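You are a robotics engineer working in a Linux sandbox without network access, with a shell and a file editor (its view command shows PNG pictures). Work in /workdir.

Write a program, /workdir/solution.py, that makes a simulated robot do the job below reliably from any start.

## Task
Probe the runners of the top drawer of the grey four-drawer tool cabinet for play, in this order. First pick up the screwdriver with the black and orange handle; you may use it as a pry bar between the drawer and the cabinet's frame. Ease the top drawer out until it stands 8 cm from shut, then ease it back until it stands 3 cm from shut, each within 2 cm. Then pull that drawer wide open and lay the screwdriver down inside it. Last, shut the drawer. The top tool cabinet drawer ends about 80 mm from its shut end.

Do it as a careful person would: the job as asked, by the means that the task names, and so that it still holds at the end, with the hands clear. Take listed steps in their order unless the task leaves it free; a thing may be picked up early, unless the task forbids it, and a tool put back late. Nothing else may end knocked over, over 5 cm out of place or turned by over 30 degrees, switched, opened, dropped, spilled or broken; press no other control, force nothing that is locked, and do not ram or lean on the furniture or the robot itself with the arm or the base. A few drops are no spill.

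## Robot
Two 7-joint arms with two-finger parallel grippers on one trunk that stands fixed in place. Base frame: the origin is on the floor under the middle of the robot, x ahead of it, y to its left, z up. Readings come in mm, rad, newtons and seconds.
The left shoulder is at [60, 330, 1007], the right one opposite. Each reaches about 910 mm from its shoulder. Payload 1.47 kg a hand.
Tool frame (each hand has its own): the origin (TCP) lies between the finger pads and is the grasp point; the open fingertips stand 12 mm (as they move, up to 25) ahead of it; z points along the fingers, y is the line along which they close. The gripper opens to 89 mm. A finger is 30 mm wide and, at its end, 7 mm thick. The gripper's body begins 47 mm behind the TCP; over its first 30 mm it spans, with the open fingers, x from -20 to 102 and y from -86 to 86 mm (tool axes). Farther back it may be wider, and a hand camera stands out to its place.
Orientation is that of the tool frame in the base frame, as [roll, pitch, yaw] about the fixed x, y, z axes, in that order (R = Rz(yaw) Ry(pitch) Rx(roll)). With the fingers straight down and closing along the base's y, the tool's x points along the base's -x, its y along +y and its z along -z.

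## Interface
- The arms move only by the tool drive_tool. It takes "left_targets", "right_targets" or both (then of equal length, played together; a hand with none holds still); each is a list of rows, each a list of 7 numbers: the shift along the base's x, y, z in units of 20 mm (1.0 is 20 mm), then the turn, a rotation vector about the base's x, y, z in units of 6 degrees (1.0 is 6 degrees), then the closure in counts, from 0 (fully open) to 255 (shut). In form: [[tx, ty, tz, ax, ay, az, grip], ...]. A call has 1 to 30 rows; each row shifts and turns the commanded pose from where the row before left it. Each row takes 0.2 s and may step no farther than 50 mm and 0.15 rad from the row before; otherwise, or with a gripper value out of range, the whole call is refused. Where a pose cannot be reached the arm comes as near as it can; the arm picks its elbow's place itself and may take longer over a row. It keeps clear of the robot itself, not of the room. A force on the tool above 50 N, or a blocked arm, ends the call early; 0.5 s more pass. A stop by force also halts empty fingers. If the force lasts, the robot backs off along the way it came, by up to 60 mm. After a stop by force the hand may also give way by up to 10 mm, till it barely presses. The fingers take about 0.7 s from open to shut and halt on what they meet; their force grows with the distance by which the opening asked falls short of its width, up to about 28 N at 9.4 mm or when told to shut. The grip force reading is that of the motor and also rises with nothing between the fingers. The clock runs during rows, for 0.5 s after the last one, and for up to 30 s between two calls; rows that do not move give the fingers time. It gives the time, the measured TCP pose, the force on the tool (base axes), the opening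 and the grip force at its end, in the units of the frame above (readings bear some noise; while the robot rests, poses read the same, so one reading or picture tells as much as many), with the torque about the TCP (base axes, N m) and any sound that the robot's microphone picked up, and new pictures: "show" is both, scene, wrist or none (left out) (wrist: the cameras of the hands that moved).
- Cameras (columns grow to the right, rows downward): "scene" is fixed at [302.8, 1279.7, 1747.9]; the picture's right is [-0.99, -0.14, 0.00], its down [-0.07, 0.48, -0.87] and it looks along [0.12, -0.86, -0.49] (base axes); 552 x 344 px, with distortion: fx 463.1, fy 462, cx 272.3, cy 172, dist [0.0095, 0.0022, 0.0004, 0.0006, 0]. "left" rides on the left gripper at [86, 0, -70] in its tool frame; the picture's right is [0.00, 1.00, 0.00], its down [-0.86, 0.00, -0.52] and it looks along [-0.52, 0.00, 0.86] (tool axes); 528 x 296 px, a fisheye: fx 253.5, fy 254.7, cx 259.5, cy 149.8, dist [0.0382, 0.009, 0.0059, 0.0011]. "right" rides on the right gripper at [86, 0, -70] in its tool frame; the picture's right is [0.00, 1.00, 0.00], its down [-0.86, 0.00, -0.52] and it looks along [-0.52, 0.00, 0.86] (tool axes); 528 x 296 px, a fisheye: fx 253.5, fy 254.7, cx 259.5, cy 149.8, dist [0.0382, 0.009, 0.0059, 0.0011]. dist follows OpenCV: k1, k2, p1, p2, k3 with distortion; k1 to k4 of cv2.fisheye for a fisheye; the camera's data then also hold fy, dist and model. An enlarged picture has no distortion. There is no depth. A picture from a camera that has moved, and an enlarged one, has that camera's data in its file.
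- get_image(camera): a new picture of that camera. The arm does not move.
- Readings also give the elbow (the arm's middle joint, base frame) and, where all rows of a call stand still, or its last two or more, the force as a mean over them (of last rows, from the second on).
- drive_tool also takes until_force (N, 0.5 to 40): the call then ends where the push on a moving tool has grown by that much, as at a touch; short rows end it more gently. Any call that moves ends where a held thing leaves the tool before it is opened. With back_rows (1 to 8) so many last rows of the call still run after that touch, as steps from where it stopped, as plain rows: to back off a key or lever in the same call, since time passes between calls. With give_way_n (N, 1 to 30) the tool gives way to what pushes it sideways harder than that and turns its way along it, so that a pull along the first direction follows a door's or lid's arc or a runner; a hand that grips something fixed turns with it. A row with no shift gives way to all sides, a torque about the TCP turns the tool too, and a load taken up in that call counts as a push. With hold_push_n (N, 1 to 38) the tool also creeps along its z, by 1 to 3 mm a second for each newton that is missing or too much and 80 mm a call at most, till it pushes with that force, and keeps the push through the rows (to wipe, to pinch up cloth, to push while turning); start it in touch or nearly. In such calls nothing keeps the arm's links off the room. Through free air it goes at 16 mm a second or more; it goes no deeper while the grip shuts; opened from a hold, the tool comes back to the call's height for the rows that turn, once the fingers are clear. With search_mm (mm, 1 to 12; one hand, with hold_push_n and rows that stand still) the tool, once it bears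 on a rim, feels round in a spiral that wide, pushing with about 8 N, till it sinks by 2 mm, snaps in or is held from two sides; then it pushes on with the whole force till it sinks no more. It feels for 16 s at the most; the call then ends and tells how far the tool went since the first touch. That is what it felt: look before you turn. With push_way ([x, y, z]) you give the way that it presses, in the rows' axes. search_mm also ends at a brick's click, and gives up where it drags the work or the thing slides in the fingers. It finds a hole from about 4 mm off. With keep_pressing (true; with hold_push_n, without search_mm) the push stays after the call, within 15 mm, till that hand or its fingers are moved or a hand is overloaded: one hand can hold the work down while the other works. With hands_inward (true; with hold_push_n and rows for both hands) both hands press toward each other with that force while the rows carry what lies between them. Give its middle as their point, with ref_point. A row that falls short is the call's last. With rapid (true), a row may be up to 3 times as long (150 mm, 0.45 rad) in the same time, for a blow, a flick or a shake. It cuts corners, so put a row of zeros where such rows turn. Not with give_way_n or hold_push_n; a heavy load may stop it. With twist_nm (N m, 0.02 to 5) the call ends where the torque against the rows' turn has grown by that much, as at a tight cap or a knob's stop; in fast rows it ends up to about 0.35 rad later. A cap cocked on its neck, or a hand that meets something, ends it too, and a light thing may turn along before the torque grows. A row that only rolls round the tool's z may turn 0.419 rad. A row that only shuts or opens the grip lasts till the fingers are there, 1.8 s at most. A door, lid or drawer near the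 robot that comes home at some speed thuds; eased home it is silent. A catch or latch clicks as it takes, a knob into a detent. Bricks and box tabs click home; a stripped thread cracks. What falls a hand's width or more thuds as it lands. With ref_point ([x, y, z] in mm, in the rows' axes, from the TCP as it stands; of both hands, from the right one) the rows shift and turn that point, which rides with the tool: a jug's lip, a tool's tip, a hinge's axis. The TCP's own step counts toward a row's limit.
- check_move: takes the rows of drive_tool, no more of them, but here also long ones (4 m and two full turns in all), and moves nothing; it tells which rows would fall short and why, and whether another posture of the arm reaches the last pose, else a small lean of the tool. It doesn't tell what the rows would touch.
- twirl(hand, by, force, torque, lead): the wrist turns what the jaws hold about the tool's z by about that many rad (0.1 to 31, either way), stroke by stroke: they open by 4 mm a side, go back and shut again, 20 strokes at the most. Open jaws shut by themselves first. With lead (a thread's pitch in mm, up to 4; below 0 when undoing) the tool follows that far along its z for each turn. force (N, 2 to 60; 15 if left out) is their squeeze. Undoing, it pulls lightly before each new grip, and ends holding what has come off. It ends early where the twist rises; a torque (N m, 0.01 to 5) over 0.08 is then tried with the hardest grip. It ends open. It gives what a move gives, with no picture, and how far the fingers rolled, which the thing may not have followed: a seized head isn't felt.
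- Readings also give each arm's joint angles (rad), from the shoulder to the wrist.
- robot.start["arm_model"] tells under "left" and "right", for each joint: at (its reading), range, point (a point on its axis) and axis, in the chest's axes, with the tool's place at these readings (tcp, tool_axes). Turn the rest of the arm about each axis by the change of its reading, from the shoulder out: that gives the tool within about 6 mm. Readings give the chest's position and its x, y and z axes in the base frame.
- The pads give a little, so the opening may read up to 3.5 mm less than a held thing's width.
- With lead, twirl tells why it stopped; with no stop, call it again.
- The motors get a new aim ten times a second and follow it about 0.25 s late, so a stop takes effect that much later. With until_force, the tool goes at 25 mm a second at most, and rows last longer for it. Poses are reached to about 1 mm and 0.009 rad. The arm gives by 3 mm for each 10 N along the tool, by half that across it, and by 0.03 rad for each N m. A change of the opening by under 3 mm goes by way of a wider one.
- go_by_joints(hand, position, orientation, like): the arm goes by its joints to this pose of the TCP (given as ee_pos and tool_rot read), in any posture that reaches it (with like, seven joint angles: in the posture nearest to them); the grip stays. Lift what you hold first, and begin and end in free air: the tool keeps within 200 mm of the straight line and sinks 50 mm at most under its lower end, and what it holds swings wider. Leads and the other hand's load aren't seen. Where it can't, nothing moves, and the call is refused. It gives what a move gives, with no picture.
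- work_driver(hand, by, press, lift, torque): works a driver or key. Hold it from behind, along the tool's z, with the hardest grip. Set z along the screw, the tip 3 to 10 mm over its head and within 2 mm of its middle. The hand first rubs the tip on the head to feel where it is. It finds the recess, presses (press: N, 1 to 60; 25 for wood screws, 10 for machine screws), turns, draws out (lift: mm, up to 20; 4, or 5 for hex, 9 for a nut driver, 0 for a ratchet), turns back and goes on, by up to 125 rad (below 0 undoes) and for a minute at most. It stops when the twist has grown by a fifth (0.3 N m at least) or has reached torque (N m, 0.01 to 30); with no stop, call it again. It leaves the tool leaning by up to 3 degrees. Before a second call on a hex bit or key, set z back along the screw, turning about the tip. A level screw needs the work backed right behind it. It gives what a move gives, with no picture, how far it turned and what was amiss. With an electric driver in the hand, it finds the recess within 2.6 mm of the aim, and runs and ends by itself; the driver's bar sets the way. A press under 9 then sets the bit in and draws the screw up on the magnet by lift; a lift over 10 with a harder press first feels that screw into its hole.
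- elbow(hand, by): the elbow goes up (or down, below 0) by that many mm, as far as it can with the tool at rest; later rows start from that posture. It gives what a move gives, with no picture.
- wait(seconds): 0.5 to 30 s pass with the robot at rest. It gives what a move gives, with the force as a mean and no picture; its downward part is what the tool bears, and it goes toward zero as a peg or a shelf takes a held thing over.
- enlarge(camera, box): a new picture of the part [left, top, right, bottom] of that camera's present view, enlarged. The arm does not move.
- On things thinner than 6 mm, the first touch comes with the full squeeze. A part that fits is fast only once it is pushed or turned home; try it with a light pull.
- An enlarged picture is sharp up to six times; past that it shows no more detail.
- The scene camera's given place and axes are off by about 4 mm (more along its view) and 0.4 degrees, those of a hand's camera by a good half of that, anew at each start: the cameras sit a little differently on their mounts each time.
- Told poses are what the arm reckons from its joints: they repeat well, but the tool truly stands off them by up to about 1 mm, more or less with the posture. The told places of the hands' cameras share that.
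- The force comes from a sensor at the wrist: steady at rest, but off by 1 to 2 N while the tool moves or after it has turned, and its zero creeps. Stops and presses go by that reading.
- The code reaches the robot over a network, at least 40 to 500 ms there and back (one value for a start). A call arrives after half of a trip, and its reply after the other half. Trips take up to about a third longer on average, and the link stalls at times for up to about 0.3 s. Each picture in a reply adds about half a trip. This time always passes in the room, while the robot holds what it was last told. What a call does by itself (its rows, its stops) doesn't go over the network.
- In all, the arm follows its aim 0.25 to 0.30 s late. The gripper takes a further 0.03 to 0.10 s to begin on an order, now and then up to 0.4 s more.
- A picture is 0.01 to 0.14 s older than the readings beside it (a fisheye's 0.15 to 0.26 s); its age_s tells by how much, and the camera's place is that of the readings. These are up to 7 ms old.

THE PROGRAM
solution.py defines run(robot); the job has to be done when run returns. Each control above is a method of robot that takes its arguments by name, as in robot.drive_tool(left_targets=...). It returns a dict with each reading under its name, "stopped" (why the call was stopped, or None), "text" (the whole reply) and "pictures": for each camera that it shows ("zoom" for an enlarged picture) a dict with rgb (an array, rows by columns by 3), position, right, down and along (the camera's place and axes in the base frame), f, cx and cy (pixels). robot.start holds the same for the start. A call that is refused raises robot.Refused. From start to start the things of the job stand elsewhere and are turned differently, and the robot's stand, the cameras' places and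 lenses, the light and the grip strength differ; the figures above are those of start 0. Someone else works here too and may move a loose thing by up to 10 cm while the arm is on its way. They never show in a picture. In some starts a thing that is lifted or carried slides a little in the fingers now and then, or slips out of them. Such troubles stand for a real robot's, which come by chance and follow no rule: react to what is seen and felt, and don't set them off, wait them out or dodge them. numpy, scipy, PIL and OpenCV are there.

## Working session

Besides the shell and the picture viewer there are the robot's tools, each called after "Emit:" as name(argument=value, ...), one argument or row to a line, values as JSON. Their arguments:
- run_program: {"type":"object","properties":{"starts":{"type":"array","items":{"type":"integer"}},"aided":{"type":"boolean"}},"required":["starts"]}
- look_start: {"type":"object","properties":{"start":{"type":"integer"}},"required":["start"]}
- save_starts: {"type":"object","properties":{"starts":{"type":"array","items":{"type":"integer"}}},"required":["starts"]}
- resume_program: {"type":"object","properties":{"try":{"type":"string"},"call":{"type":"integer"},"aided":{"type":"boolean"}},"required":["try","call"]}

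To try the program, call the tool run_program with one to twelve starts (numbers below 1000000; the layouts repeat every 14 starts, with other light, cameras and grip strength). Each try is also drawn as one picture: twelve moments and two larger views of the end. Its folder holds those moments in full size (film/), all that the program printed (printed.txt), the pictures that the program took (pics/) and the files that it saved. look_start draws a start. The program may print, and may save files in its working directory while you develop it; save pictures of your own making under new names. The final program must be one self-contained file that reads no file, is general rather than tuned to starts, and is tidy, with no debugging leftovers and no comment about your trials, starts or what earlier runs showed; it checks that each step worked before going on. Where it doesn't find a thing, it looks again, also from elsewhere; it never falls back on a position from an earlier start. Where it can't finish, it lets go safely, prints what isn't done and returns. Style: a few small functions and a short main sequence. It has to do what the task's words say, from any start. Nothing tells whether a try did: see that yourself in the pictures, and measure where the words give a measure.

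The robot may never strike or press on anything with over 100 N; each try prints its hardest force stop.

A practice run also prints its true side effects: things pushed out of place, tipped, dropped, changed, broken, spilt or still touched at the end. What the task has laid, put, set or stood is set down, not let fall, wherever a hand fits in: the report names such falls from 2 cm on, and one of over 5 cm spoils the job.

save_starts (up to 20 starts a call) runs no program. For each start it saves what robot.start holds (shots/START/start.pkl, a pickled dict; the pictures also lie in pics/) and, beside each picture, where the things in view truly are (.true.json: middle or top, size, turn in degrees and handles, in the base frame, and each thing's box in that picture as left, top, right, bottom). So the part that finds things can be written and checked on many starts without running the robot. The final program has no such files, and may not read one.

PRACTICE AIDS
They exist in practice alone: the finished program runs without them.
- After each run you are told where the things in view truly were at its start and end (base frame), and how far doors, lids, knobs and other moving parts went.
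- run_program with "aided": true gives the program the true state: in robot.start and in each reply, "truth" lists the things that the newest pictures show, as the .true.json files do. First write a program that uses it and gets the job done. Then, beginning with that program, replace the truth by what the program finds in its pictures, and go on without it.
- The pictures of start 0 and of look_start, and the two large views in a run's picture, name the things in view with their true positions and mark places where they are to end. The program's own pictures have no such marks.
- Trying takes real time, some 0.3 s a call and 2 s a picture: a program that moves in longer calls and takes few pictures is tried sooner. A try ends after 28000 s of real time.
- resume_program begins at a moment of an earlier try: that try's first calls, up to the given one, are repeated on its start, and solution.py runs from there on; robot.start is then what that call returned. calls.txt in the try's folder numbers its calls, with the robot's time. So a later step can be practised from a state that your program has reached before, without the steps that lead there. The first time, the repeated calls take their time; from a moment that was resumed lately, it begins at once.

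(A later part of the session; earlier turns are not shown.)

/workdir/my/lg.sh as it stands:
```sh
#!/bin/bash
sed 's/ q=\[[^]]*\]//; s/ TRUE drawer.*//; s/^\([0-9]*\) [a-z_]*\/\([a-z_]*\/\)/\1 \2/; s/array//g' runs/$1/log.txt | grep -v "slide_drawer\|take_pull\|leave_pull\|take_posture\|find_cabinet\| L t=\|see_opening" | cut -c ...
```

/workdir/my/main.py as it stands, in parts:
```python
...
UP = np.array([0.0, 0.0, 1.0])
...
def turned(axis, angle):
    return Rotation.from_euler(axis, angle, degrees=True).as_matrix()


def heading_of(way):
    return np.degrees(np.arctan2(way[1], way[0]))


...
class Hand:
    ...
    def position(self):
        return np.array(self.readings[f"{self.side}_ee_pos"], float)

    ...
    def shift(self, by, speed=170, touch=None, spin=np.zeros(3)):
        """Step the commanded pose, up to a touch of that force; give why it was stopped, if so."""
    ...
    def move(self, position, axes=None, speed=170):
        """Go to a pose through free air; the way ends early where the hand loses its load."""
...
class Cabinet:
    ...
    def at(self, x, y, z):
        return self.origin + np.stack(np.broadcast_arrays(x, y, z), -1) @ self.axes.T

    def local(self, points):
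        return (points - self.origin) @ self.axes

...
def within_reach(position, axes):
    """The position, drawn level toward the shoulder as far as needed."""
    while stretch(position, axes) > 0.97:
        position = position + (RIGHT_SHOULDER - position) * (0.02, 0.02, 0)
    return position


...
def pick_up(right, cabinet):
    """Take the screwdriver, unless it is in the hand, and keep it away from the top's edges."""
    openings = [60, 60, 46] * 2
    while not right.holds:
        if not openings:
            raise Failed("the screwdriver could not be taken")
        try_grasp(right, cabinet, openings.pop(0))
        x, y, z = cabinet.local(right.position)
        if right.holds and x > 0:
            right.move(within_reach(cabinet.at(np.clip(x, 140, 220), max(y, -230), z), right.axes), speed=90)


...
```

Emit:
run_program(
  starts=[147,150,151,154,155,156,157,158,159,160,161,162],
)

```text
start 147: the program ran to its end; ended at 178 s after 87 calls; force stops 0; side effects: none; picture: runs/022_start147/film.png
truly, at the start (base frame, mm): cross screwdriver middle [586.0, -75.0, 985.0], turned 77.0 degrees; top tool cabinet drawer middle [628.0, 200.0, 840.0], slid to 0.0 (shut 0.0, open 375.0)
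truly, at the end (base frame, mm): top tool cabinet drawer middle [628.0, 200.0, 840.0], slid to -0.0 (shut 0.0, open 375.0)
truly, parts that move: top tool cabinet drawer slides from 0 (shut) to 375 (open) mm: 0 at the start, 0 to 351.8 on the way, -0 at the end; second tool cabinet drawer slides from 0 (shut) to 375 (open) mm: 0 at the start, 0 to 0 on the way, 0 at the end
The drawer stands 78 mm from shut (seen: 76 mm).
The drawer stands 31 mm from shut (seen: 29 mm).
The drawer stands 351 mm from shut (seen: 352 mm).
The screwdriver lies in the drawer.
The drawer stands 0 mm from shut (seen: 0 mm).

start 150: the program ran to its end; ended at 181 s after 88 calls; force stops 0; side effects: none; picture: runs/022_start150/film.png
truly, at the start (base frame, mm): cross screwdriver middle [793.0, -223.0, 985.0], turned 4.0 degrees; top tool cabinet drawer middle [628.0, 100.0, 840.0], slid to 0.0 (shut 0.0, open 375.0); flat carton blank middle [730.0, 108.0, 997.0], turned -91.0 degrees; flat carton blank middle [733.0, 106.0, 991.0], turned -88.0 degrees; flat carton blank middle [730.0, 104.0, 985.0], turned -90.0 degrees; flat carton blank middle [733.0, 102.0, 979.0], turned -92.0 degrees; flat carton blank middle [730.0, 100.0, 973.0], turned -89.0 degrees
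truly, at the end (base frame, mm): top tool cabinet drawer middle [628.0, 100.0, 840.0], slid to 0.0 (shut 0.0, open 375.0)
truly, parts that move: top tool cabinet drawer slides from 0 (shut) to 375 (open) mm: 0 at the start, 0 to 352 on the way, 0 at the end; second tool cabinet drawer slides from 0 (shut) to 375 (open) mm: 0 at the start, 0 to 0 on the way, 0 at the end
The drawer stands 78 mm from shut (seen: 77 mm).
The drawer stands 31 mm from shut (seen: 29 mm).
The drawer stands 352 mm from shut (seen: 357 mm).
The screwdriver lies in the drawer.
The drawer stands 0 mm from shut (seen: 0 mm).

start 151: the program ran to its end; ended at 188 s after 87 calls; force stops 0; side effects: none; picture: runs/022_start151/film.png
truly, at the start (base frame, mm): cross screwdriver middle [654.0, -172.0, 985.0], turned -15.0 degrees; top tool cabinet drawer middle [678.0, 100.0, 840.0], slid to 0.0 (shut 0.0, open 375.0)
truly, at the end (base frame, mm): top tool cabinet drawer middle [678.0, 100.0, 840.0], slid to 0.0 (shut 0.0, open 375.0)
truly, parts that move: top tool cabinet drawer slides from 0 (shut) to 375 (open) mm: 0 at the start, 0 to 356.9 on the way, 0 at the end; second tool cabinet drawer slides from 0 (shut) to 375 (open) mm: 0 at the start, 0 to 0 on the way, 0 at the end
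The drawer stands 79 mm from shut (seen: 77 mm).
The drawer stands 31 mm from shut (seen: 29 mm).
The drawer stands 358 mm from shut (seen: 361 mm).
The screwdriver lies in the drawer.
The drawer stands 1 mm from shut (seen: 0 mm).

start 154: the program ran to its end; ended at 192 s after 87 calls; force stops 0; side effects: none; picture: runs/022_start154/film.png
truly, at the start (base frame, mm): cross screwdriver middle [773.0, -82.0, 985.0], turned -164.0 degrees; top tool cabinet drawer middle [628.0, 200.0, 840.0], slid to 0.0 (shut 0.0, open 375.0)
truly, at the end (base frame, mm): top tool cabinet drawer middle [628.0, 200.0, 840.0], slid to -0.0 (shut 0.0, open 375.0)
truly, parts that move: top tool cabinet drawer slides from 0 (shut) to 375 (open) mm: 0 at the start, 0 to 351.4 on the way, -0 at the end; second tool cabinet drawer slides from 0 (shut) to 375 (open) mm: 0 at the start, 0 to 0 on the way, 0 at the end
The drawer stands 78 mm from shut (seen: 75 mm).
The drawer stands 32 mm from shut (seen: 29 mm).
The drawer stands 352 mm from shut (seen: 348 mm).
The screwdriver lies in the drawer.
The drawer stands 0 mm from shut (seen: 0 mm).

start 155: the program ran to its end; ended at 173 s after 86 calls; force stops 0; side effects: none; picture: runs/022_start155/film.png
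truly, at the start (base frame, mm): cross screwdriver middle [753.0, -155.0, 985.0], turned -34.0 degrees; top tool cabinet drawer middle [628.0, 100.0, 840.0], slid to 0.0 (shut 0.0, open 375.0); flat carton blank middle [730.0, 108.0, 997.0], turned -91.0 degrees; flat carton blank middle [733.0, 106.0, 991.0], turned -88.0 degrees; flat carton blank middle [730.0, 104.0, 985.0], turned -90.0 degrees
truly, at the end (base frame, mm): top tool cabinet drawer middle [628.0, 100.0, 840.0], slid to 0.0 (shut 0.0, open 375.0)
truly, parts that move: top tool cabinet drawer slides from 0 (shut) to 375 (open) mm: 0 at the start, 0 to 350.9 on the way, 0 at the end; second tool cabinet drawer slides from 0 (shut) to 375 (open) mm: 0 at the start, 0 to 0 on the way, 0 at the end
The drawer stands 79 mm from shut (seen: 79 mm).
The drawer stands 32 mm from shut (seen: 35 mm).
The drawer stands 351 mm from shut (seen: 352 mm).
The screwdriver lies in the drawer.
The drawer stands 0 mm from shut (seen: 0 mm).

start 156: the program ran to its end; ended at 181 s after 88 calls; force stops 0; side effects: none; picture: runs/022_start156/film.png
truly, at the start (base frame, mm): cross screwdriver middle [788.0, -91.0, 985.0], turned -4.0 degrees; top tool cabinet drawer middle [628.0, 150.0, 840.0], slid to 0.0 (shut 0.0, open 375.0)
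truly, at the end (base frame, mm): top tool cabinet drawer middle [628.0, 150.0, 840.0], slid to 0.0 (shut 0.0, open 375.0)
truly, parts that move: top tool cabinet drawer slides from 0 (shut) to 375 (open) mm: 0 at the start, 0 to 351 on the way, 0 at the end; second tool cabinet drawer slides from 0 (shut) to 375 (open) mm: 0 at the start, 0 to 0 on the way, 0 at the end
The drawer stands 78 mm from shut (seen: 76 mm).
The drawer stands 31 mm from shut (seen: 28 mm).
The drawer stands 351 mm from shut (seen: 353 mm).
The screwdriver lies in the drawer.
The drawer stands 0 mm from shut (seen: 0 mm).

start 157: the program ran to its end; ended at 216 s after 104 calls; force stops 0; side effects: none; picture: runs/022_start157/film.png
truly, at the start (base frame, mm): cross screwdriver middle [558.0, 54.0, 985.0], turned 81.0 degrees; top tool cabinet drawer middle [628.0, 200.0, 840.0], slid to 0.0 (shut 0.0, open 375.0)
truly, at the end (base frame, mm): top tool cabinet drawer middle [628.0, 200.0, 840.0], slid to -0.0 (shut 0.0, open 375.0)
truly, parts that move: top tool cabinet drawer slides from 0 (shut) to 375 (open) mm: 0 at the start, 0 to 350.9 on the way, -0 at the end; second tool cabinet drawer slides from 0 (shut) to 375 (open) mm: 0 at the start, 0 to 0 on the way, 0 at the end
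The drawer stands 78 mm from shut (seen: 75 mm).
The drawer stands 32 mm from shut (seen: 28 mm).
The drawer stands 350 mm from shut (seen: 351 mm).
The screwdriver lies in the drawer.
The drawer stands 0 mm from shut (seen: 0 mm).

start 158: the program ran to its end; ended at 185 s after 87 calls; force stops 0; side effects: none; picture: runs/022_start158/film.png
truly, at the start (base frame, mm): cross screwdriver middle [628.0, -90.0, 985.0], turned 160.0 degrees; top tool cabinet drawer middle [678.0, 150.0, 840.0], slid to 0.0 (shut 0.0, open 375.0)
truly, at the end (base frame, mm): top tool cabinet drawer middle [678.0, 150.0, 840.0], slid to -0.0 (shut 0.0, open 375.0)
truly, parts that move: top tool cabinet drawer slides from 0 (shut) to 375 (open) mm: 0 at the start, 0 to 359 on the way, -0 at the end; second tool cabinet drawer slides from 0 (shut) to 375 (open) mm: 0 at the start, 0 to 0 on the way, 0 at the end
The drawer stands 77 mm from shut (seen: 74 mm).
The drawer stands 31 mm from shut (seen: 29 mm).
The drawer stands 359 mm from shut (seen: 356 mm).
The screwdriver lies in the drawer.
The drawer stands 0 mm from shut (seen: 0 mm).

start 159: the program ran to its end; ended at 188 s after 88 calls; force stops 0; side effects: none; picture: runs/022_start159/film.png
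truly, at the start (base frame, mm): cross screwdriver middle [753.0, -88.0, 985.0], turned -13.0 degrees; top tool cabinet drawer middle [628.0, 200.0, 840.0], slid to 0.0 (shut 0.0, open 375.0)
truly, at the end (base frame, mm): top tool cabinet drawer middle [628.0, 200.0, 840.0], slid to -0.0 (shut 0.0, open 375.0)
truly, parts that move: top tool cabinet drawer slides from 0 (shut) to 375 (open) mm: 0 at the start, 0 to 349.6 on the way, -0 at the end; second tool cabinet drawer slides from 0 (shut) to 375 (open) mm: 0 at the start, 0 to 0 on the way, 0 at the end
The drawer stands 78 mm from shut (seen: 75 mm).
The drawer stands 32 mm from shut (seen: 29 mm).
The drawer stands 350 mm from shut (seen: 348 mm).
The screwdriver lies in the drawer.
The drawer stands 0 mm from shut (seen: 0 mm).

start 160: the program ran to its end; ended at 226 s after 110 calls; force stops 0; side effects: none; picture: runs/022_start160/film.png
truly, at the start (base frame, mm): cross screwdriver middle [603.0, -171.0, 985.0], turned 71.0 degrees; top tool cabinet drawer middle [628.0, 100.0, 840.0], slid to 0.0 (shut 0.0, open 375.0)
truly, at the end (base frame, mm): top tool cabinet drawer middle [628.0, 100.0, 840.0], slid to 0.0 (shut 0.0, open 375.0)
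truly, parts that move: top tool cabinet drawer slides from 0 (shut) to 375 (open) mm: 0 at the start, 0 to 349.1 on the way, 0 at the end; second tool cabinet drawer slides from 0 (shut) to 375 (open) mm: 0 at the start, 0 to 0 on the way, 0 at the end
The drawer stands 79 mm from shut (seen: 78 mm).
The drawer stands 33 mm from shut (seen: 29 mm).
The drawer stands 350 mm from shut (seen: 352 mm).
The screwdriver lies in the drawer.
The drawer stands 1 mm from shut (seen: 0 mm).

start 161: the program ran to its end; ended at 173 s after 88 calls; force stops 0; side effects: none; picture: runs/022_start161/film.png
truly, at the start (base frame, mm): cross screwdriver middle [586.0, -75.0, 985.0], turned 77.0 degrees; top tool cabinet drawer middle [628.0, 200.0, 840.0], slid to 0.0 (shut 0.0, open 375.0)
truly, at the end (base frame, mm): top tool cabinet drawer middle [628.0, 200.0, 840.0], slid to -0.0 (shut 0.0, open 375.0)
truly, parts that move: top tool cabinet drawer slides from 0 (shut) to 375 (open) mm: 0 at the start, 0 to 353.2 on the way, -0 at the end; second tool cabinet drawer slides from 0 (shut) to 375 (open) mm: 0 at the start, 0 to 0 on the way, 0 at the end
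The drawer stands 79 mm from shut (seen: 79 mm).
The drawer stands 33 mm from shut (seen: 34 mm).
The drawer stands 353 mm from shut (seen: 358 mm).
The screwdriver lies in the drawer.
The drawer stands 0 mm from shut (seen: 0 mm).

start 162: the program ran to its end; ended at 204 s after 98 calls; force stops 0; side effects: none; picture: runs/022_start162/film.png
truly, at the start (base frame, mm): cross screwdriver middle [745.0, -170.0, 985.0], turned 6.0 degrees; top tool cabinet drawer middle [628.0, 150.0, 840.0], slid to 0.0 (shut 0.0, open 375.0)
truly, at the end (base frame, mm): top tool cabinet drawer middle [628.0, 150.0, 840.0], slid to -0.0 (shut 0.0, open 375.0)
truly, parts that move: top tool cabinet drawer slides from 0 (shut) to 375 (open) mm: 0 at the start, 0 to 351.7 on the way, -0 at the end; second tool cabinet drawer slides from 0 (shut) to 375 (open) mm: 0 at the start, 0 to 0 on the way, 0 at the end
The drawer stands 79 mm from shut (seen: 79 mm).
The drawer stands 31 mm from shut (seen: 31 mm).
The drawer stands 351 mm from shut (seen: 353 mm).
The screwdriver lies in the drawer.
The drawer stands 0 mm from shut (seen: 0 mm).
```

```bash
cd /workdir && for s in 157 160 162; do echo == $s; my/lg.sh 022_start$s | cut -c1-170 | head -75; done 2>&1 | grep -v "see_in_place True" | head -190
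```

```text
== 157
   = see_cabinet (([475. , 201.7, 941. ]), -0.19999999999999996, 0.6505093357214612)
11 look_for_screwdriver/look R
   = see_screwdriver None
12 find_screwdriver/move R t=26.4 p=[644.6, -30.5, 1222.2] F=[0.2, 2.3, 0.4] w=88.8/88.8
13 look_for_screwdriver/look R
   = see_screwdriver (([549.8,   0.7, 985. ]), 79.0)
   = plan_grasp (([549.8,   0.7, 995. ]), ([79.,  0.,  0.]))
14 aim_at_screwdriver/move R t=30.1 p=[549.1, 0.9, 1083.9] F=[0.0, 2.3, -0.4] w=88.8/88.8
15 look_for_screwdriver/look R
   = see_screwdriver (([547. ,  -3.8, 985. ]), 80.2)
16 pinch/grip R t=32.7 p=[550.2, 0.8, 1083.5] F=[0.3, 1.8, 0.3] w=88.8/60.0
17 pinch/move R t=33.7 p=[546.2, -2.8, 1084.8] F=[0.0, 1.5, 0.0] w=88.8/60.0
18 try_grasp/pinch R t=36.2 p=[548.0, -5.1, 1040.3] F=[0.0, 0.1, 0.3] w=88.8/60.0
19 pinch/look R
20 try_grasp/pinch R t=39.4 p=[547.1, -3.5, 1009.4] F=[0.1, 0.0, 0.0] w=88.8/60.0
21 try_grasp/pinch R t=42.8 p=[546.6, -3.5, 989.6] F=[-0.1, 0.4, 1.3] w=88.8/60.0 STOP touch
22 try_grasp/pinch R t=43.7 p=[546.6, -3.6, 993.9] F=[0.1, 0.3, 0.1] w=88.8/60.0
23 pinch/grip R t=44.8 p=[546.5, -3.6, 993.8] F=[0.0, 0.2, 0.2] w=88.8/40.0
24 try_grasp/pinch R t=46.2 p=[546.8, -3.4, 992.7] F=[-0.4, 0.1, 0.4] w=88.8/40.0 STOP touch
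25 try_grasp/pinch R t=47.1 p=[546.6, -3.5, 994.7] F=[0.1, 0.1, -0.3] w=88.8/40.0
26 pinch/look R
27 close_on/grip R t=49.0 p=[546.7, -3.7, 994.7] F=[0.7, -0.4, 0.1] w=88.8/34.0
28 try_grasp/move R t=51.0 p=[546.3, -3.6, 1066.3] F=[0.0, -0.2, 0.4] w=88.8/0.0 STOP stopped in row 6 (right hand): the held thing left the tool; the commanded pose is n
29 find_screwdriver/grip R t=52.5 p=[546.0, -3.7, 1065.8] F=[0.0, -0.1, -0.2] w=88.8/88.4
30 look_for_screwdriver/look R
   = see_screwdriver (([542.7,  -3.9, 985. ]), 78.1)
   = plan_grasp (([542.7,  -3.9, 995. ]), ([78.1,  0. ,  0. ]))
31 aim_at_screwdriver/move R t=54.4 p=[542.7, -4.3, 1084.7] F=[-0.1, -0.1, -0.2] w=88.8/88.4
32 look_for_screwdriver/look R
   = see_screwdriver (([542.7,  -3.1, 985. ]), 78.2)
33 pinch/grip R t=56.5 p=[542.5, -4.2, 1084.7] F=[0.1, -0.2, 0.1] w=88.8/59.6
34 try_grasp/pinch R t=59.0 p=[542.8, -3.4, 1040.6] F=[0.0, -0.1, 0.0] w=88.8/59.6
35 pinch/look R
36 try_grasp/pinch R t=62.2 p=[543.0, -3.3, 1009.1] F=[0.0, 0.0, 0.0] w=88.8/59.6
37 try_grasp/pinch R t=65.7 p=[543.4, -2.7, 989.5] F=[-0.2, 0.1, 0.6] w=88.8/59.6 STOP touch
38 try_grasp/pinch R t=66.6 p=[543.2, -2.9, 993.7] F=[0.2, 0.5, 0.3] w=88.8/59.6
39 pinch/grip R t=67.7 p=[543.2, -3.0, 993.7] F=[0.0, 0.3, 0.3] w=88.8/40.4
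40 try_grasp/pinch R t=69.3 p=[543.1, -2.8, 992.7] F=[0.0, -0.1, 0.6] w=88.8/40.4 STOP touch
41 try_grasp/pinch R t=70.2 p=[543.1, -2.9, 994.6] F=[0.1, -0.3, -0.4] w=88.8/40.4
42 pinch/look R
43 close_on/grip R t=72.1 p=[543.2, -2.9, 994.7] F=[0.2, -0.2, -0.1] w=88.8/33.6
44 try_grasp/move R t=74.2 p=[542.9, -3.0, 1074.0] F=[0.0, 0.0, -1.0] w=88.8/33.6
45 pick_up/move R t=75.5 p=[592.3, -16.2, 1074.5] F=[0.0, -0.1, -1.0] w=88.8/33.6
82 lay_in_drawer/look L
   = plan_laying (([318.8,  43.8, 806.7]), ([-0.,  0.,  0.]))
84 lay_in_drawer/move R t=164.0 p=[318.4, 42.9, 1055.6] F=[0.2, 0.3, -1.0] w=68.0/33.2
85 set_down/move R t=167.2 p=[318.1, 45.1, 851.9] F=[-0.1, 0.2, -0.7] w=68.0/33.2
86 lay_in_drawer/set_down R t=171.8 p=[319.0, 45.1, 809.3] F=[0.3, 0.2, 0.0] w=68.0/33.2 STOP touch
87 set_down/grip R t=172.9 p=[319.0, 45.1, 809.2] F=[0.5, 0.2, -0.2] w=68.0/51.2
   = set_down True
88 find_screwdriver/move R t=176.1 p=[318.9, 44.7, 1056.1] F=[0.3, 0.3, -0.7] w=68.0/51.2
89 find_screwdriver/grip R t=177.4 p=[318.5, 44.7, 1056.6] F=[0.3, 0.3, -0.5] w=68.0/88.8
90 look_for_screwdriver/look R
   = see_screwdriver None
   = see_screwdriver (([321.9,  45.8, 797. ]), -0.3)
91 lay_in_drawer/move R t=182.2 p=[449.8, -350.1, 1220.8] F=[0.4, 0.1, -0.2] w=68.0/88.8
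== 160
   = see_cabinet (([477.,  97., 938.]), 0.20000000000000018, 0.6694575838417837)
11 look_for_screwdriver/look R
   = see_screwdriver None
12 find_screwdriver/move R t=20.5 p=[647.3, -131.6, 1219.9] F=[0.3, 0.0, 1.1] w=88.9/88.9
13 look_for_screwdriver/look R
   = see_screwdriver (([ 584.9, -221.6,  982. ]), 69.7)
   = plan_grasp (([ 584.9, -221.6,  992. ]), ([69.7,  0. ,  0. ]))
14 aim_at_screwdriver/move R t=24.1 p=[585.9, -223.0, 1080.7] F=[0.4, 0.0, 0.5] w=88.9/88.9
15 look_for_screwdriver/look R
   = see_screwdriver (([ 582.3, -227.4,  982. ]), 70.2)
16 pinch/grip R t=26.2 p=[586.0, -222.7, 1080.7] F=[0.3, 0.1, 0.3] w=88.9/60.1
17 pinch/move R t=27.1 p=[582.5, -226.9, 1080.9] F=[0.4, 0.4, 0.1] w=88.9/60.1
18 try_grasp/pinch R t=29.7 p=[582.3, -228.1, 1036.9] F=[-0.3, -0.3, 0.0] w=88.9/60.1
19 pinch/look R
20 try_grasp/pinch R t=33.0 p=[582.2, -226.8, 1007.4] F=[0.0, -0.4, 0.2] w=88.9/60.1
21 try_grasp/pinch R t=36.1 p=[583.0, -227.0, 991.2] F=[0.1, 0.2, 0.4] w=88.9/60.1 STOP touch
22 try_grasp/pinch R t=37.0 p=[582.4, -227.2, 995.1] F=[0.0, 0.2, -0.2] w=88.9/60.1
23 pinch/grip R t=38.2 p=[582.5, -227.2, 995.0] F=[0.1, 0.1, -0.1] w=88.9/40.0
24 try_grasp/pinch R t=39.6 p=[582.8, -227.2, 994.2] F=[-0.1, -0.1, 0.5] w=88.9/40.0 STOP touch
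25 try_grasp/pinch R t=40.6 p=[582.5, -227.1, 996.0] F=[-0.1, 0.1, 0.0] w=88.9/40.0
26 pinch/look R
27 close_on/grip R t=42.5 p=[582.4, -227.2, 996.1] F=[-0.1, -0.3, -0.2] w=88.9/33.5
28 try_grasp/move R t=44.5 p=[581.9, -227.0, 1075.0] F=[-0.1, 0.1, -1.1] w=88.9/33.5
29 pick_up/move R t=46.4 p=[618.7, -132.8, 1076.7] F=[0.0, -0.1, -0.7] w=88.9/33.5
66 lay_in_drawer/look L
   = plan_laying (([321.4, -61.5, 808.1]), ([-0.,  0.,  0.]))
68 lay_in_drawer/move R t=138.0 p=[320.4, -61.5, 1053.4] F=[0.1, -0.2, -1.0] w=67.7/32.8
69 set_down/move R t=140.4 p=[321.0, -61.5, 939.8] F=[0.5, -0.2, -0.2] w=67.7/0.0 [heard: thud] STOP stopped in row 9 (right hand): the held thing left the tool; the comm
   = set_down False
70 find_screwdriver/move R t=142.3 p=[321.1, -61.4, 1054.4] F=[0.1, -0.3, -0.3] w=67.7/0.0
71 find_screwdriver/grip R t=143.9 p=[321.3, -61.3, 1054.7] F=[-0.2, -0.1, -0.2] w=67.7/88.9
72 look_for_screwdriver/look R
   = see_screwdriver None
   = see_screwdriver (([325.4,   1.7, 794. ]), -20.7)
   = plan_grasp (([325.4,   1.7, 804. ]), ([-20.7,   0. ,   0. ]))
73 aim_at_screwdriver/move R t=146.7 p=[325.1, 2.0, 1053.0] F=[-0.1, -0.2, 0.1] w=67.7/88.9
74 aim_at_screwdriver/move R t=149.1 p=[325.1, 2.3, 893.5] F=[-0.2, -0.1, 0.0] w=67.7/88.9
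75 look_for_screwdriver/look R
   = see_screwdriver None
   = see_screwdriver (([320.9,   3.4, 794. ]), -20.2)
76 pinch/grip R t=151.6 p=[325.1, 2.1, 893.7] F=[-0.1, -0.2, -0.3] w=67.7/59.8
77 pinch/move R t=152.5 p=[320.6, 3.3, 893.9] F=[0.1, -0.3, -0.3] w=67.7/59.8
78 try_grasp/pinch R t=155.1 p=[320.8, 3.4, 848.7] F=[-0.1, 0.2, 0.3] w=67.7/59.8
79 pinch/look R
80 try_grasp/pinch R t=158.4 p=[321.0, 2.7, 818.9] F=[-0.2, 0.0, 0.0] w=67.7/59.8
81 try_grasp/pinch R t=161.2 p=[320.7, 3.6, 804.5] F=[-0.1, -0.5, 0.7] w=67.7/59.8 STOP touch
82 try_grasp/pinch R t=162.2 p=[321.0, 3.5, 809.3] F=[-0.1, -0.2, -0.2] w=67.7/59.8
83 pinch/grip R t=163.3 p=[320.9, 3.5, 809.1] F=[-0.1, 0.0, -0.1] w=67.7/39.6
84 try_grasp/pinch R t=164.6 p=[321.0, 3.6, 807.6] F=[-0.3, -0.3, 0.7] w=67.7/39.6 STOP touch
85 try_grasp/pinch R t=165.6 p=[321.1, 3.7, 809.8] F=[-0.1, -0.1, 0.1] w=67.7/39.6
86 pinch/look R
87 close_on/grip R t=167.5 p=[321.0, 3.6, 809.7] F=[-0.5, -0.4, 0.5] w=67.7/33.8
88 try_grasp/move R t=169.5 p=[320.5, 3.0, 889.8] F=[0.2, -0.1, -0.9] w=67.7/33.8
89 try_grasp/move R t=172.2 p=[321.3, 2.8, 1052.4] F=[0.2, 0.0, -1.0] w=67.7/33.8
   = plan_laying (([321.2, -61.4, 809.7]), ([0., 0., 0.]))
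90 lay_in_drawer/move R t=173.8 p=[320.1, -61.2, 1053.4] F=[-0.2, 0.2, -0.5] w=67.7/33.8
91 set_down/move R t=177.0 p=[321.8, -61.1, 854.0] F=[0.1, 0.1, -0.4] w=67.7/33.8
92 lay_in_drawer/set_down R t=181.9 p=[321.9, -60.7, 810.6] F=[-0.2, -0.1, -1.0] w=67.7/33.5 STOP touch
93 set_down/grip R t=183.1 p=[322.1, -60.5, 810.8] F=[-0.1, -0.1, -0.1] w=67.7/51.1
   = set_down True
94 find_screwdriver/move R t=186.2 p=[322.2, -61.1, 1053.9] F=[0.0, 0.1, 0.0] w=67.7/51.1
95 find_screwdriver/grip R t=187.6 p=[322.0, -60.8, 1053.7] F=[-0.2, -0.1, -0.1] w=67.7/88.9
96 look_for_screwdriver/look R
   = see_screwdriver None
   = see_screwdriver (([327.9, -57.9, 794. ]), -1.0)
97 lay_in_drawer/move R t=191.8 p=[449.8, -350.2, 1219.2] F=[-0.1, -0.2, -0.1] w=67.7/88.9
== 162
   = see_cabinet (([481. , 150.6, 939. ]), 0.0, 0.7726565798310204)
11 look_for_screwdriver/look R
   = see_screwdriver None
12 find_screwdriver/move R t=18.9 p=[651.3, -78.4, 1218.9] F=[1.2, 0.5, -0.7] w=88.8/88.8
13 look_for_screwdriver/look R
   = see_screwdriver (([ 691.8, -176.4,  983. ]), 7.0)
   = plan_grasp (([ 689.7, -176.7,  995.2]), ([  7.,   0., -10.]))
14 aim_at_screwdriver/move R t=21.8 p=[676.2, -179.3, 1083.6] F=[0.7, 0.6, -0.2] w=88.8/88.8
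15 look_for_screwdriver/look R
   = see_screwdriver (([ 687.3, -177.6,  983. ]), 6.0)
16 pinch/grip R t=24.1 p=[676.3, -179.0, 1084.0] F=[0.7, 1.2, -0.5] w=88.8/60.0
17 pinch/move R t=25.1 p=[672.6, -179.2, 1084.1] F=[0.5, 0.7, -0.6] w=88.8/60.0
18 try_grasp/pinch R t=27.8 p=[679.4, -178.3, 1039.3] F=[0.1, 0.2, 0.5] w=88.8/60.0
19 pinch/look R
   = see_in_place False
20 try_grasp/move R t=30.6 p=[668.4, -180.1, 1118.8] F=[-0.1, -0.1, 0.1] w=88.8/60.0
21 find_screwdriver/grip R t=31.9 p=[668.4, -179.9, 1119.3] F=[-0.3, 0.1, -0.1] w=88.8/88.8
22 look_for_screwdriver/look R
   = see_screwdriver (([ 742.8, -134. ,  983. ]), -175.1)
   = plan_grasp (([ 739.4, -134.3,  996. ]), ([  4.9,   0. , -15. ]))
23 aim_at_screwdriver/move R t=34.4 p=[720.0, -135.8, 1083.0] F=[0.2, 0.1, 0.2] w=88.8/88.8
24 look_for_screwdriver/look R
   = see_screwdriver (([ 745.2, -134. ,  983. ]), 5.9)
   = plan_grasp (([ 740.3, -134.5,  996.6]), ([  5.9,   0. , -20. ]))
25 aim_at_screwdriver/move R t=36.4 p=[714.9, -137.5, 1082.5] F=[0.3, -0.2, 0.4] w=88.8/88.8
26 look_for_screwdriver/look R
   = see_screwdriver (([ 746.2, -133.8,  983. ]), 5.8)
27 pinch/grip R t=38.4 p=[715.0, -137.3, 1082.2] F=[0.2, -0.2, 0.2] w=88.8/60.0
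28 try_grasp/pinch R t=41.2 p=[730.5, -135.6, 1040.2] F=[0.0, 0.0, 0.1] w=88.8/60.0
29 pinch/look R
30 try_grasp/pinch R t=44.6 p=[741.8, -134.2, 1011.4] F=[-0.1, 0.1, 0.3] w=88.8/60.0
31 try_grasp/pinch R t=47.7 p=[741.0, -134.2, 995.0] F=[-0.2, -0.3, 1.1] w=88.8/60.0 STOP touch
32 try_grasp/pinch R t=48.7 p=[741.2, -133.8, 999.4] F=[0.3, 0.2, 0.1] w=88.8/60.0
33 pinch/grip R t=49.9 p=[741.1, -133.9, 999.0] F=[0.4, -0.1, -0.4] w=88.8/40.0
34 try_grasp/pinch R t=51.5 p=[741.1, -133.9, 997.8] F=[-0.1, -0.3, 0.9] w=88.8/40.0 STOP touch
35 try_grasp/pinch R t=52.5 p=[742.3, -134.1, 1000.4] F=[-0.2, 0.1, -0.1] w=88.8/40.0
36 pinch/look R
37 close_on/grip R t=54.4 p=[742.1, -134.1, 1000.0] F=[-0.4, 0.2, 0.0] w=88.8/33.6
38 try_grasp/move R t=56.5 p=[719.1, -136.2, 1075.8] F=[-0.1, 0.0, -0.7] w=88.8/33.6
39 pick_up/move R t=58.1 p=[701.3, -80.6, 1076.4] F=[0.0, 0.1, -1.0] w=88.8/33.6
76 lay_in_drawer/look L
   = plan_laying (([337.9, 314.7, 812. ]), ([ 30.,   0., -20.]))
78 lay_in_drawer/move R t=150.4 p=[337.7, 315.0, 1052.2] F=[0.0, 0.0, -0.8] w=68.1/33.6
79 set_down/move R t=153.4 p=[337.6, 315.4, 858.3] F=[0.2, -0.1, -0.2] w=68.1/33.1
80 lay_in_drawer/set_down R t=158.5 p=[337.5, 315.8, 813.4] F=[0.4, 0.3, 0.0] w=68.1/33.1 STOP touch
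81 set_down/grip R t=159.7 p=[337.5, 315.8, 813.4] F=[0.0, 0.0, -0.1] w=68.1/50.4
   = set_down True
82 find_screwdriver/move R t=162.8 p=[337.5, 315.3, 1053.9] F=[0.2, -0.4, 0.3] w=68.1/50.4
83 find_screwdriver/grip R t=164.2 p=[337.7, 315.3, 1054.1] F=[-0.2, -0.1, 0.3] w=68.1/88.3
84 look_for_screwdriver/look R
   = see_screwdriver None
   = see_screwdriver (([341., 319., 795.]), 30.5)
85 lay_in_drawer/move R t=170.7 p=[448.7, -351.2, 1220.9] F=[-0.1, 0.4, 0.0] w=68.1/88.3
```

View /workdir/runs/022_start160/film.png

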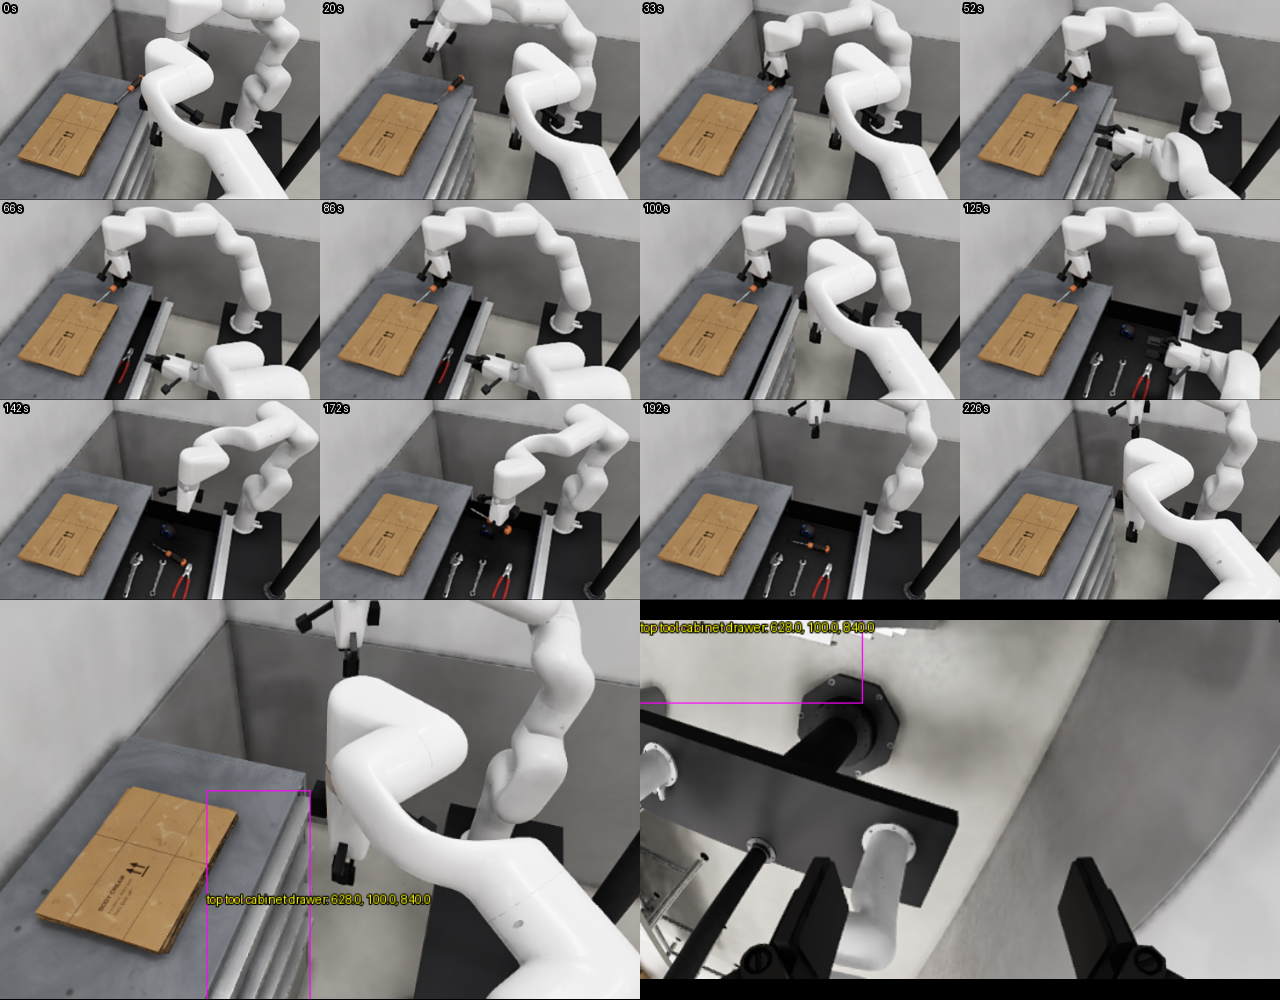

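```bash
cd /workdir && python - <<'E'
s=open('my/main.py').read()
s=s.replace('''    while not right.holds:
        if not openings:
''','''    while not right.holds:
        if right.closure == 255:
            print("The screwdriver slipped out of the fingers.")
        if not openings:
''')
open('my/main.py','w').write(s)
E
cat > my/inject2.py <<'E'

_pick = pick_up
_did = []
def pick_up(right, cabinet):
    _pick(right, cabinet)
    if not _did:
        _did.append(1)
        rng = np.random.default_rng(int(abs(right.position[0]) * 1000 + abs(right.position[1]) * 10))
        h = heading_of(right.axes[:, 0])
        lean = np.degrees(np.arcsin(right.axes[2, 0]))
        want = rng.choice([-1, 1]) * rng.uniform(45, 85) + 25
        axes = turned("z", want - h) @ right.axes
        p = within_reach(cabinet.at(rng.uniform(190, 290), rng.uniform(-240, -150), 100), axes)
        right.move(p + 20 * UP, axes, speed=90)
        right.closure = 130; right.shift(np.zeros(3)); right.closure = 255; right.shift(np.zeros(3))
        print('INJECTED release at', cabinet.local(right.position), round(want))
        _pick(right, cabinet)
E
cat my/main.py my/inject2.py my/debug.py > solution.py
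```

```text
(no output)
```

Emit:
run_program(
  starts=[163,164,165,166,167,168,169,170,171,172,173,174],
  aided=true,
)

```text
start 163: the program ran to its end; ended at 209 s after 107 calls; force stops 0; side effects: none; picture: runs/023_start163/film.png
truly, at the start (base frame, mm): cross screwdriver middle [688.0, -205.0, 985.0], turned 172.0 degrees; top tool cabinet drawer middle [628.0, 100.0, 840.0], slid to 0.0 (shut 0.0, open 375.0); flat carton blank middle [730.0, 108.0, 997.0], turned -91.0 degrees; flat carton blank middle [733.0, 106.0, 991.0], turned -88.0 degrees; flat carton blank middle [730.0, 104.0, 985.0], turned -90.0 degrees; flat carton blank middle [733.0, 102.0, 979.0], turned -92.0 degrees; flat carton blank middle [730.0, 100.0, 973.0], turned -89.0 degrees
truly, at the end (base frame, mm): top tool cabinet drawer middle [628.0, 100.0, 840.0], slid to -0.0 (shut 0.0, open 375.0)
truly, parts that move: top tool cabinet drawer slides from 0 (shut) to 375 (open) mm: 0 at the start, 0 to 352.6 on the way, -0 at the end; second tool cabinet drawer slides from 0 (shut) to 375 (open) mm: 0 at the start, 0 to 0 on the way, 0 at the end; third tool cabinet drawer slides from 0 (shut) to 375 (open) mm: 0 at the start, 0 to 0 on the way, 0 at the end
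INJECTED release at [ 222.3 -222.9  119.2] -34
The screwdriver slipped out of the fingers.
The drawer stands 78 mm from shut (seen: 77 mm).
The drawer stands 31 mm from shut (seen: 31 mm).
The drawer stands 352 mm from shut (seen: 354 mm).
The screwdriver lies in the drawer.
The drawer stands 0 mm from shut (seen: 0 mm).

start 164: the program ran to its end; ended at 199 s after 109 calls; force stops 0; side effects: none; picture: runs/023_start164/film.png
truly, at the start (base frame, mm): cross screwdriver middle [793.0, -223.0, 985.0], turned 4.0 degrees; top tool cabinet drawer middle [628.0, 100.0, 840.0], slid to 0.0 (shut 0.0, open 375.0); flat carton blank middle [730.0, 108.0, 997.0], turned -91.0 degrees
truly, at the end (base frame, mm): top tool cabinet drawer middle [628.0, 100.0, 840.0], slid to 0.0 (shut 0.0, open 375.0)
truly, parts that move: top tool cabinet drawer slides from 0 (shut) to 375 (open) mm: 0 at the start, 0 to 351.8 on the way, 0 at the end; second tool cabinet drawer slides from 0 (shut) to 375 (open) mm: 0 at the start, 0 to 0 on the way, 0 at the end
INJECTED release at [ 246.  -250.9  120.5] -33
The screwdriver slipped out of the fingers.
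The drawer stands 79 mm from shut (seen: 78 mm).
The drawer stands 31 mm from shut (seen: 30 mm).
The drawer stands 352 mm from shut (seen: 357 mm).
The screwdriver lies in the drawer.
The drawer stands 0 mm from shut (seen: 0 mm).

start 165: the program ran to its end; ended at 259 s after 128 calls; force stops 0; side effects: none; picture: runs/023_start165/film.png
truly, at the start (base frame, mm): cross screwdriver middle [654.0, -172.0, 985.0], turned -15.0 degrees; top tool cabinet drawer middle [678.0, 100.0, 840.0], slid to 0.0 (shut 0.0, open 375.0)
truly, at the end (base frame, mm): top tool cabinet drawer middle [678.0, 100.0, 840.0], slid to -0.0 (shut 0.0, open 375.0)
truly, parts that move: top tool cabinet drawer slides from 0 (shut) to 375 (open) mm: 0 at the start, 0 to 360.2 on the way, -0 at the end; second tool cabinet drawer slides from 0 (shut) to 375 (open) mm: 0 at the start, 0 to 0 on the way, 0 at the end
INJECTED release at [ 159.8 -253.9  119.3] 78
The screwdriver slipped out of the fingers.
The drawer stands 79 mm from shut (seen: 77 mm).
The drawer stands 32 mm from shut (seen: 31 mm).
The drawer stands 359 mm from shut (seen: 361 mm).
The screwdriver lies in the drawer.
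The drawer stands 0 mm from shut (seen: 0 mm).

start 166: the program ran to its end; ended at 215 s after 107 calls; force stops 0; side effects: none; picture: runs/023_start166/film.png
truly, at the start (base frame, mm): cross screwdriver middle [695.0, -242.0, 985.0], turned -113.0 degrees; top tool cabinet drawer middle [678.0, 100.0, 840.0], slid to 0.0 (shut 0.0, open 375.0)
truly, at the end (base frame, mm): top tool cabinet drawer middle [678.0, 100.0, 840.0], slid to -0.0 (shut 0.0, open 375.0)
truly, parts that move: top tool cabinet drawer slides from 0 (shut) to 375 (open) mm: 0 at the start, 0 to 360.7 on the way, -0 at the end; second tool cabinet drawer slides from 0 (shut) to 375 (open) mm: 0 at the start, 0 to 0 on the way, 0 at the end; third tool cabinet drawer slides from 0 (shut) to 375 (open) mm: 0 at the start, 0 to 0 on the way, 0 at the end
INJECTED release at [ 188.1 -214.3  120.4] 77
The screwdriver slipped out of the fingers.
The drawer stands 79 mm from shut (seen: 75 mm).
The drawer stands 33 mm from shut (seen: 28 mm).
The drawer stands 361 mm from shut (seen: 362 mm).
The screwdriver lies in the drawer.
The drawer stands 0 mm from shut (seen: 0 mm).

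start 167: the program ran to its end; ended at 232 s after 110 calls; force stops 0; side effects: none; picture: runs/023_start167/film.png
truly, at the start (base frame, mm): cross screwdriver middle [756.0, -140.0, 985.0], turned 178.0 degrees; top tool cabinet drawer middle [628.0, 150.0, 840.0], slid to 0.0 (shut 0.0, open 375.0)
truly, at the end (base frame, mm): top tool cabinet drawer middle [628.0, 150.0, 840.0], slid to 0.0 (shut 0.0, open 375.0)
truly, parts that move: top tool cabinet drawer slides from 0 (shut) to 375 (open) mm: 0 at the start, 0 to 353.3 on the way, 0 at the end; second tool cabinet drawer slides from 0 (shut) to 375 (open) mm: 0 at the start, 0 to 0 on the way, 0 at the end
INJECTED release at [ 209.3 -223.7  119.5] -51
The screwdriver slipped out of the fingers.
The drawer stands 79 mm from shut (seen: 76 mm).
The drawer stands 33 mm from shut (seen: 29 mm).
The drawer stands 353 mm from shut (seen: 352 mm).
The screwdriver lies in the drawer.
The drawer stands 0 mm from shut (seen: 0 mm).

start 168: the program ran to its end; ended at 220 s after 108 calls; force stops 0; side effects: none; picture: runs/023_start168/film.png
truly, at the start (base frame, mm): cross screwdriver middle [773.0, -82.0, 985.0], turned -164.0 degrees; top tool cabinet drawer middle [628.0, 200.0, 840.0], slid to 0.0 (shut 0.0, open 375.0)
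truly, at the end (base frame, mm): top tool cabinet drawer middle [628.0, 200.0, 840.0], slid to -0.0 (shut 0.0, open 375.0)
truly, parts that move: top tool cabinet drawer slides from 0 (shut) to 375 (open) mm: 0 at the start, 0 to 352.6 on the way, -0 at the end; second tool cabinet drawer slides from 0 (shut) to 375 (open) mm: 0 at the start, 0 to 0 on the way, 0 at the end
INJECTED release at [ 181.8 -241.6  119.5] 107
The screwdriver slipped out of the fingers.
The drawer stands 78 mm from shut (seen: 79 mm).
The drawer stands 31 mm from shut (seen: 31 mm).
The drawer stands 351 mm from shut (seen: 353 mm).
The screwdriver lies in the drawer.
The drawer stands 0 mm from shut (seen: 0 mm).

start 169: the program ran to its end; ended at 221 s after 123 calls; force stops 0; side effects: none; picture: runs/023_start169/film.png
truly, at the start (base frame, mm): cross screwdriver middle [753.0, -155.0, 985.0], turned -34.0 degrees; top tool cabinet drawer middle [628.0, 100.0, 840.0], slid to 0.0 (shut 0.0, open 375.0)
truly, at the end (base frame, mm): top tool cabinet drawer middle [628.0, 100.0, 840.0], slid to -0.0 (shut 0.0, open 375.0)
truly, parts that move: top tool cabinet drawer slides from 0 (shut) to 375 (open) mm: 0 at the start, 0 to 352 on the way, -0 at the end; second tool cabinet drawer slides from 0 (shut) to 375 (open) mm: 0 at the start, 0 to 0 on the way, 0 at the end
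The screwdriver slipped out of the fingers.
INJECTED release at [ 201.9 -244.8  120.1] -59
The screwdriver slipped out of the fingers.
The drawer stands 79 mm from shut (seen: 83 mm).
The drawer stands 32 mm from shut (seen: 36 mm).
The drawer stands 352 mm from shut (seen: 357 mm).
The screwdriver lies in the drawer.
The drawer stands 0 mm from shut (seen: 0 mm).

start 170: the program ran to its end; ended at 199 s after 109 calls; force stops 0; side effects: none; picture: runs/023_start170/film.png
truly, at the start (base frame, mm): cross screwdriver middle [788.0, -91.0, 985.0], turned -4.0 degrees; top tool cabinet drawer middle [628.0, 150.0, 840.0], slid to 0.0 (shut 0.0, open 375.0)
truly, at the end (base frame, mm): top tool cabinet drawer middle [628.0, 150.0, 840.0], slid to -0.0 (shut 0.0, open 375.0)
truly, parts that move: top tool cabinet drawer slides from 0 (shut) to 375 (open) mm: 0 at the start, 0 to 349.4 on the way, -0 at the end; second tool cabinet drawer slides from 0 (shut) to 375 (open) mm: 0 at the start, 0 to 0 on the way, 0 at the end
INJECTED release at [ 182.1 -191.3  119.8] -46
The screwdriver slipped out of the fingers.
The drawer stands 79 mm from shut (seen: 79 mm).
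The drawer stands 33 mm from shut (seen: 29 mm).
The drawer stands 350 mm from shut (seen: 354 mm).
The screwdriver lies in the drawer.
The drawer stands 1 mm from shut (seen: 0 mm).

start 171: the program ran to its end; ended at 253 s after 128 calls; force stops 0; side effects: none; picture: runs/023_start171/film.png
truly, at the start (base frame, mm): cross screwdriver middle [558.0, 54.0, 985.0], turned 81.0 degrees; top tool cabinet drawer middle [628.0, 200.0, 840.0], slid to 0.0 (shut 0.0, open 375.0)
truly, at the end (base frame, mm): top tool cabinet drawer middle [628.0, 200.0, 840.0], slid to 0.0 (shut 0.0, open 375.0)
truly, parts that move: top tool cabinet drawer slides from 0 (shut) to 375 (open) mm: 0 at the start, 0 to 351.4 on the way, 0 at the end; second tool cabinet drawer slides from 0 (shut) to 375 (open) mm: 0 at the start, 0 to 0 on the way, 0 at the end
INJECTED release at [ 155.  -261.4  120.9] 106
The screwdriver slipped out of the fingers.
The screwdriver slipped out of the fingers.
The drawer stands 79 mm from shut (seen: 78 mm).
The drawer stands 31 mm from shut (seen: 31 mm).
The drawer stands 351 mm from shut (seen: 354 mm).
The screwdriver lies in the drawer.
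The drawer stands 0 mm from shut (seen: 0 mm).

start 172: the program ran to its end; ended at 208 s after 108 calls; force stops 0; side effects: none; picture: runs/023_start172/film.png
truly, at the start (base frame, mm): cross screwdriver middle [628.0, -90.0, 985.0], turned 160.0 degrees; top tool cabinet drawer middle [678.0, 150.0, 840.0], slid to 0.0 (shut 0.0, open 375.0)
truly, at the end (base frame, mm): top tool cabinet drawer middle [678.0, 150.0, 840.0], slid to -0.0 (shut 0.0, open 375.0)
truly, parts that move: top tool cabinet drawer slides from 0 (shut) to 375 (open) mm: 0 at the start, 0 to 359.1 on the way, -0 at the end; second tool cabinet drawer slides from 0 (shut) to 375 (open) mm: 0 at the start, 0 to 0 on the way, 0 at the end
INJECTED release at [ 139.1 -239.3  119.6] -42
The screwdriver slipped out of the fingers.
The drawer stands 79 mm from shut (seen: 76 mm).
The drawer stands 31 mm from shut (seen: 27 mm).
The drawer stands 358 mm from shut (seen: 358 mm).
The screwdriver lies in the drawer.
The drawer stands 0 mm from shut (seen: 0 mm).

start 173: the program ran to its end; ended at 128 s after 86 calls; force stops 0; side effects: cross screwdriver was let fall 5 cm into its place; picture: runs/023_start173/film.png
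truly, at the start (base frame, mm): cross screwdriver middle [753.0, -88.0, 985.0], turned -13.0 degrees; top tool cabinet drawer middle [628.0, 200.0, 840.0], slid to 0.0 (shut 0.0, open 375.0)
truly, at the end (base frame, mm): cross screwdriver middle [618.0, 16.0, 985.0], turned 177.0 degrees; top tool cabinet drawer middle [628.0, 200.0, 840.0], slid to 0.0 (shut 0.0, open 375.0); flat carton blank middle [731.0, 205.0, 985.0], turned -90.0 degrees; flat carton blank middle [734.0, 207.0, 991.0], turned -88.0 degrees; flat carton blank middle [732.0, 212.0, 997.0], turned -91.0 degrees; flat carton blank middle [730.0, 200.0, 973.0], turned -89.0 degrees; flat carton blank middle [734.0, 202.0, 979.0], turned -92.0 degrees
truly, parts that move: top tool cabinet drawer slides from 0 (shut) to 375 (open) mm: 0 at the start, 0 to 0 on the way, 0 at the end; second tool cabinet drawer slides from 0 (shut) to 375 (open) mm: 0 at the start, 0 to 0 on the way, 0 at the end
INJECTED release at [ 166.4 -226.9  119.2] 104
The screwdriver slipped out of the fingers.
Stopped: the screwdriver could not be taken. Not done: pick up the screwdriver; ease the drawer out to 8 cm; ease it back to 3 cm; pull it wide open; lay the screwdriver in it; shut it.

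start 174: the program ran to its end; ended at 234 s after 124 calls; force stops 0; side effects: none; picture: runs/023_start174/film.png
truly, at the start (base frame, mm): cross screwdriver middle [603.0, -171.0, 985.0], turned 71.0 degrees; top tool cabinet drawer middle [628.0, 100.0, 840.0], slid to 0.0 (shut 0.0, open 375.0); flat carton blank middle [730.0, 108.0, 997.0], turned -91.0 degrees; flat carton blank middle [730.0, 104.0, 985.0], turned -90.0 degrees; flat carton blank middle [733.0, 106.0, 991.0], turned -88.0 degrees; flat carton blank middle [730.0, 100.0, 973.0], turned -89.0 degrees; flat carton blank middle [733.0, 102.0, 979.0], turned -92.0 degrees
truly, at the end (base frame, mm): top tool cabinet drawer middle [628.0, 100.0, 840.0], slid to -0.0 (shut 0.0, open 375.0)
truly, parts that move: top tool cabinet drawer slides from 0 (shut) to 375 (open) mm: 0 at the start, 0 to 352 on the way, -0 at the end; second tool cabinet drawer slides from 0 (shut) to 375 (open) mm: 0 at the start, 0 to 0 on the way, 0 at the end
The screwdriver slipped out of the fingers.
INJECTED release at [ 162.4 -194.8  119.3] -36
The screwdriver slipped out of the fingers.
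The drawer stands 78 mm from shut (seen: 77 mm).
The drawer stands 31 mm from shut (seen: 30 mm).
The drawer stands 352 mm from shut (seen: 355 mm).
The screwdriver lies in the drawer.
The drawer stands 0 mm from shut (seen: 0 mm).
```

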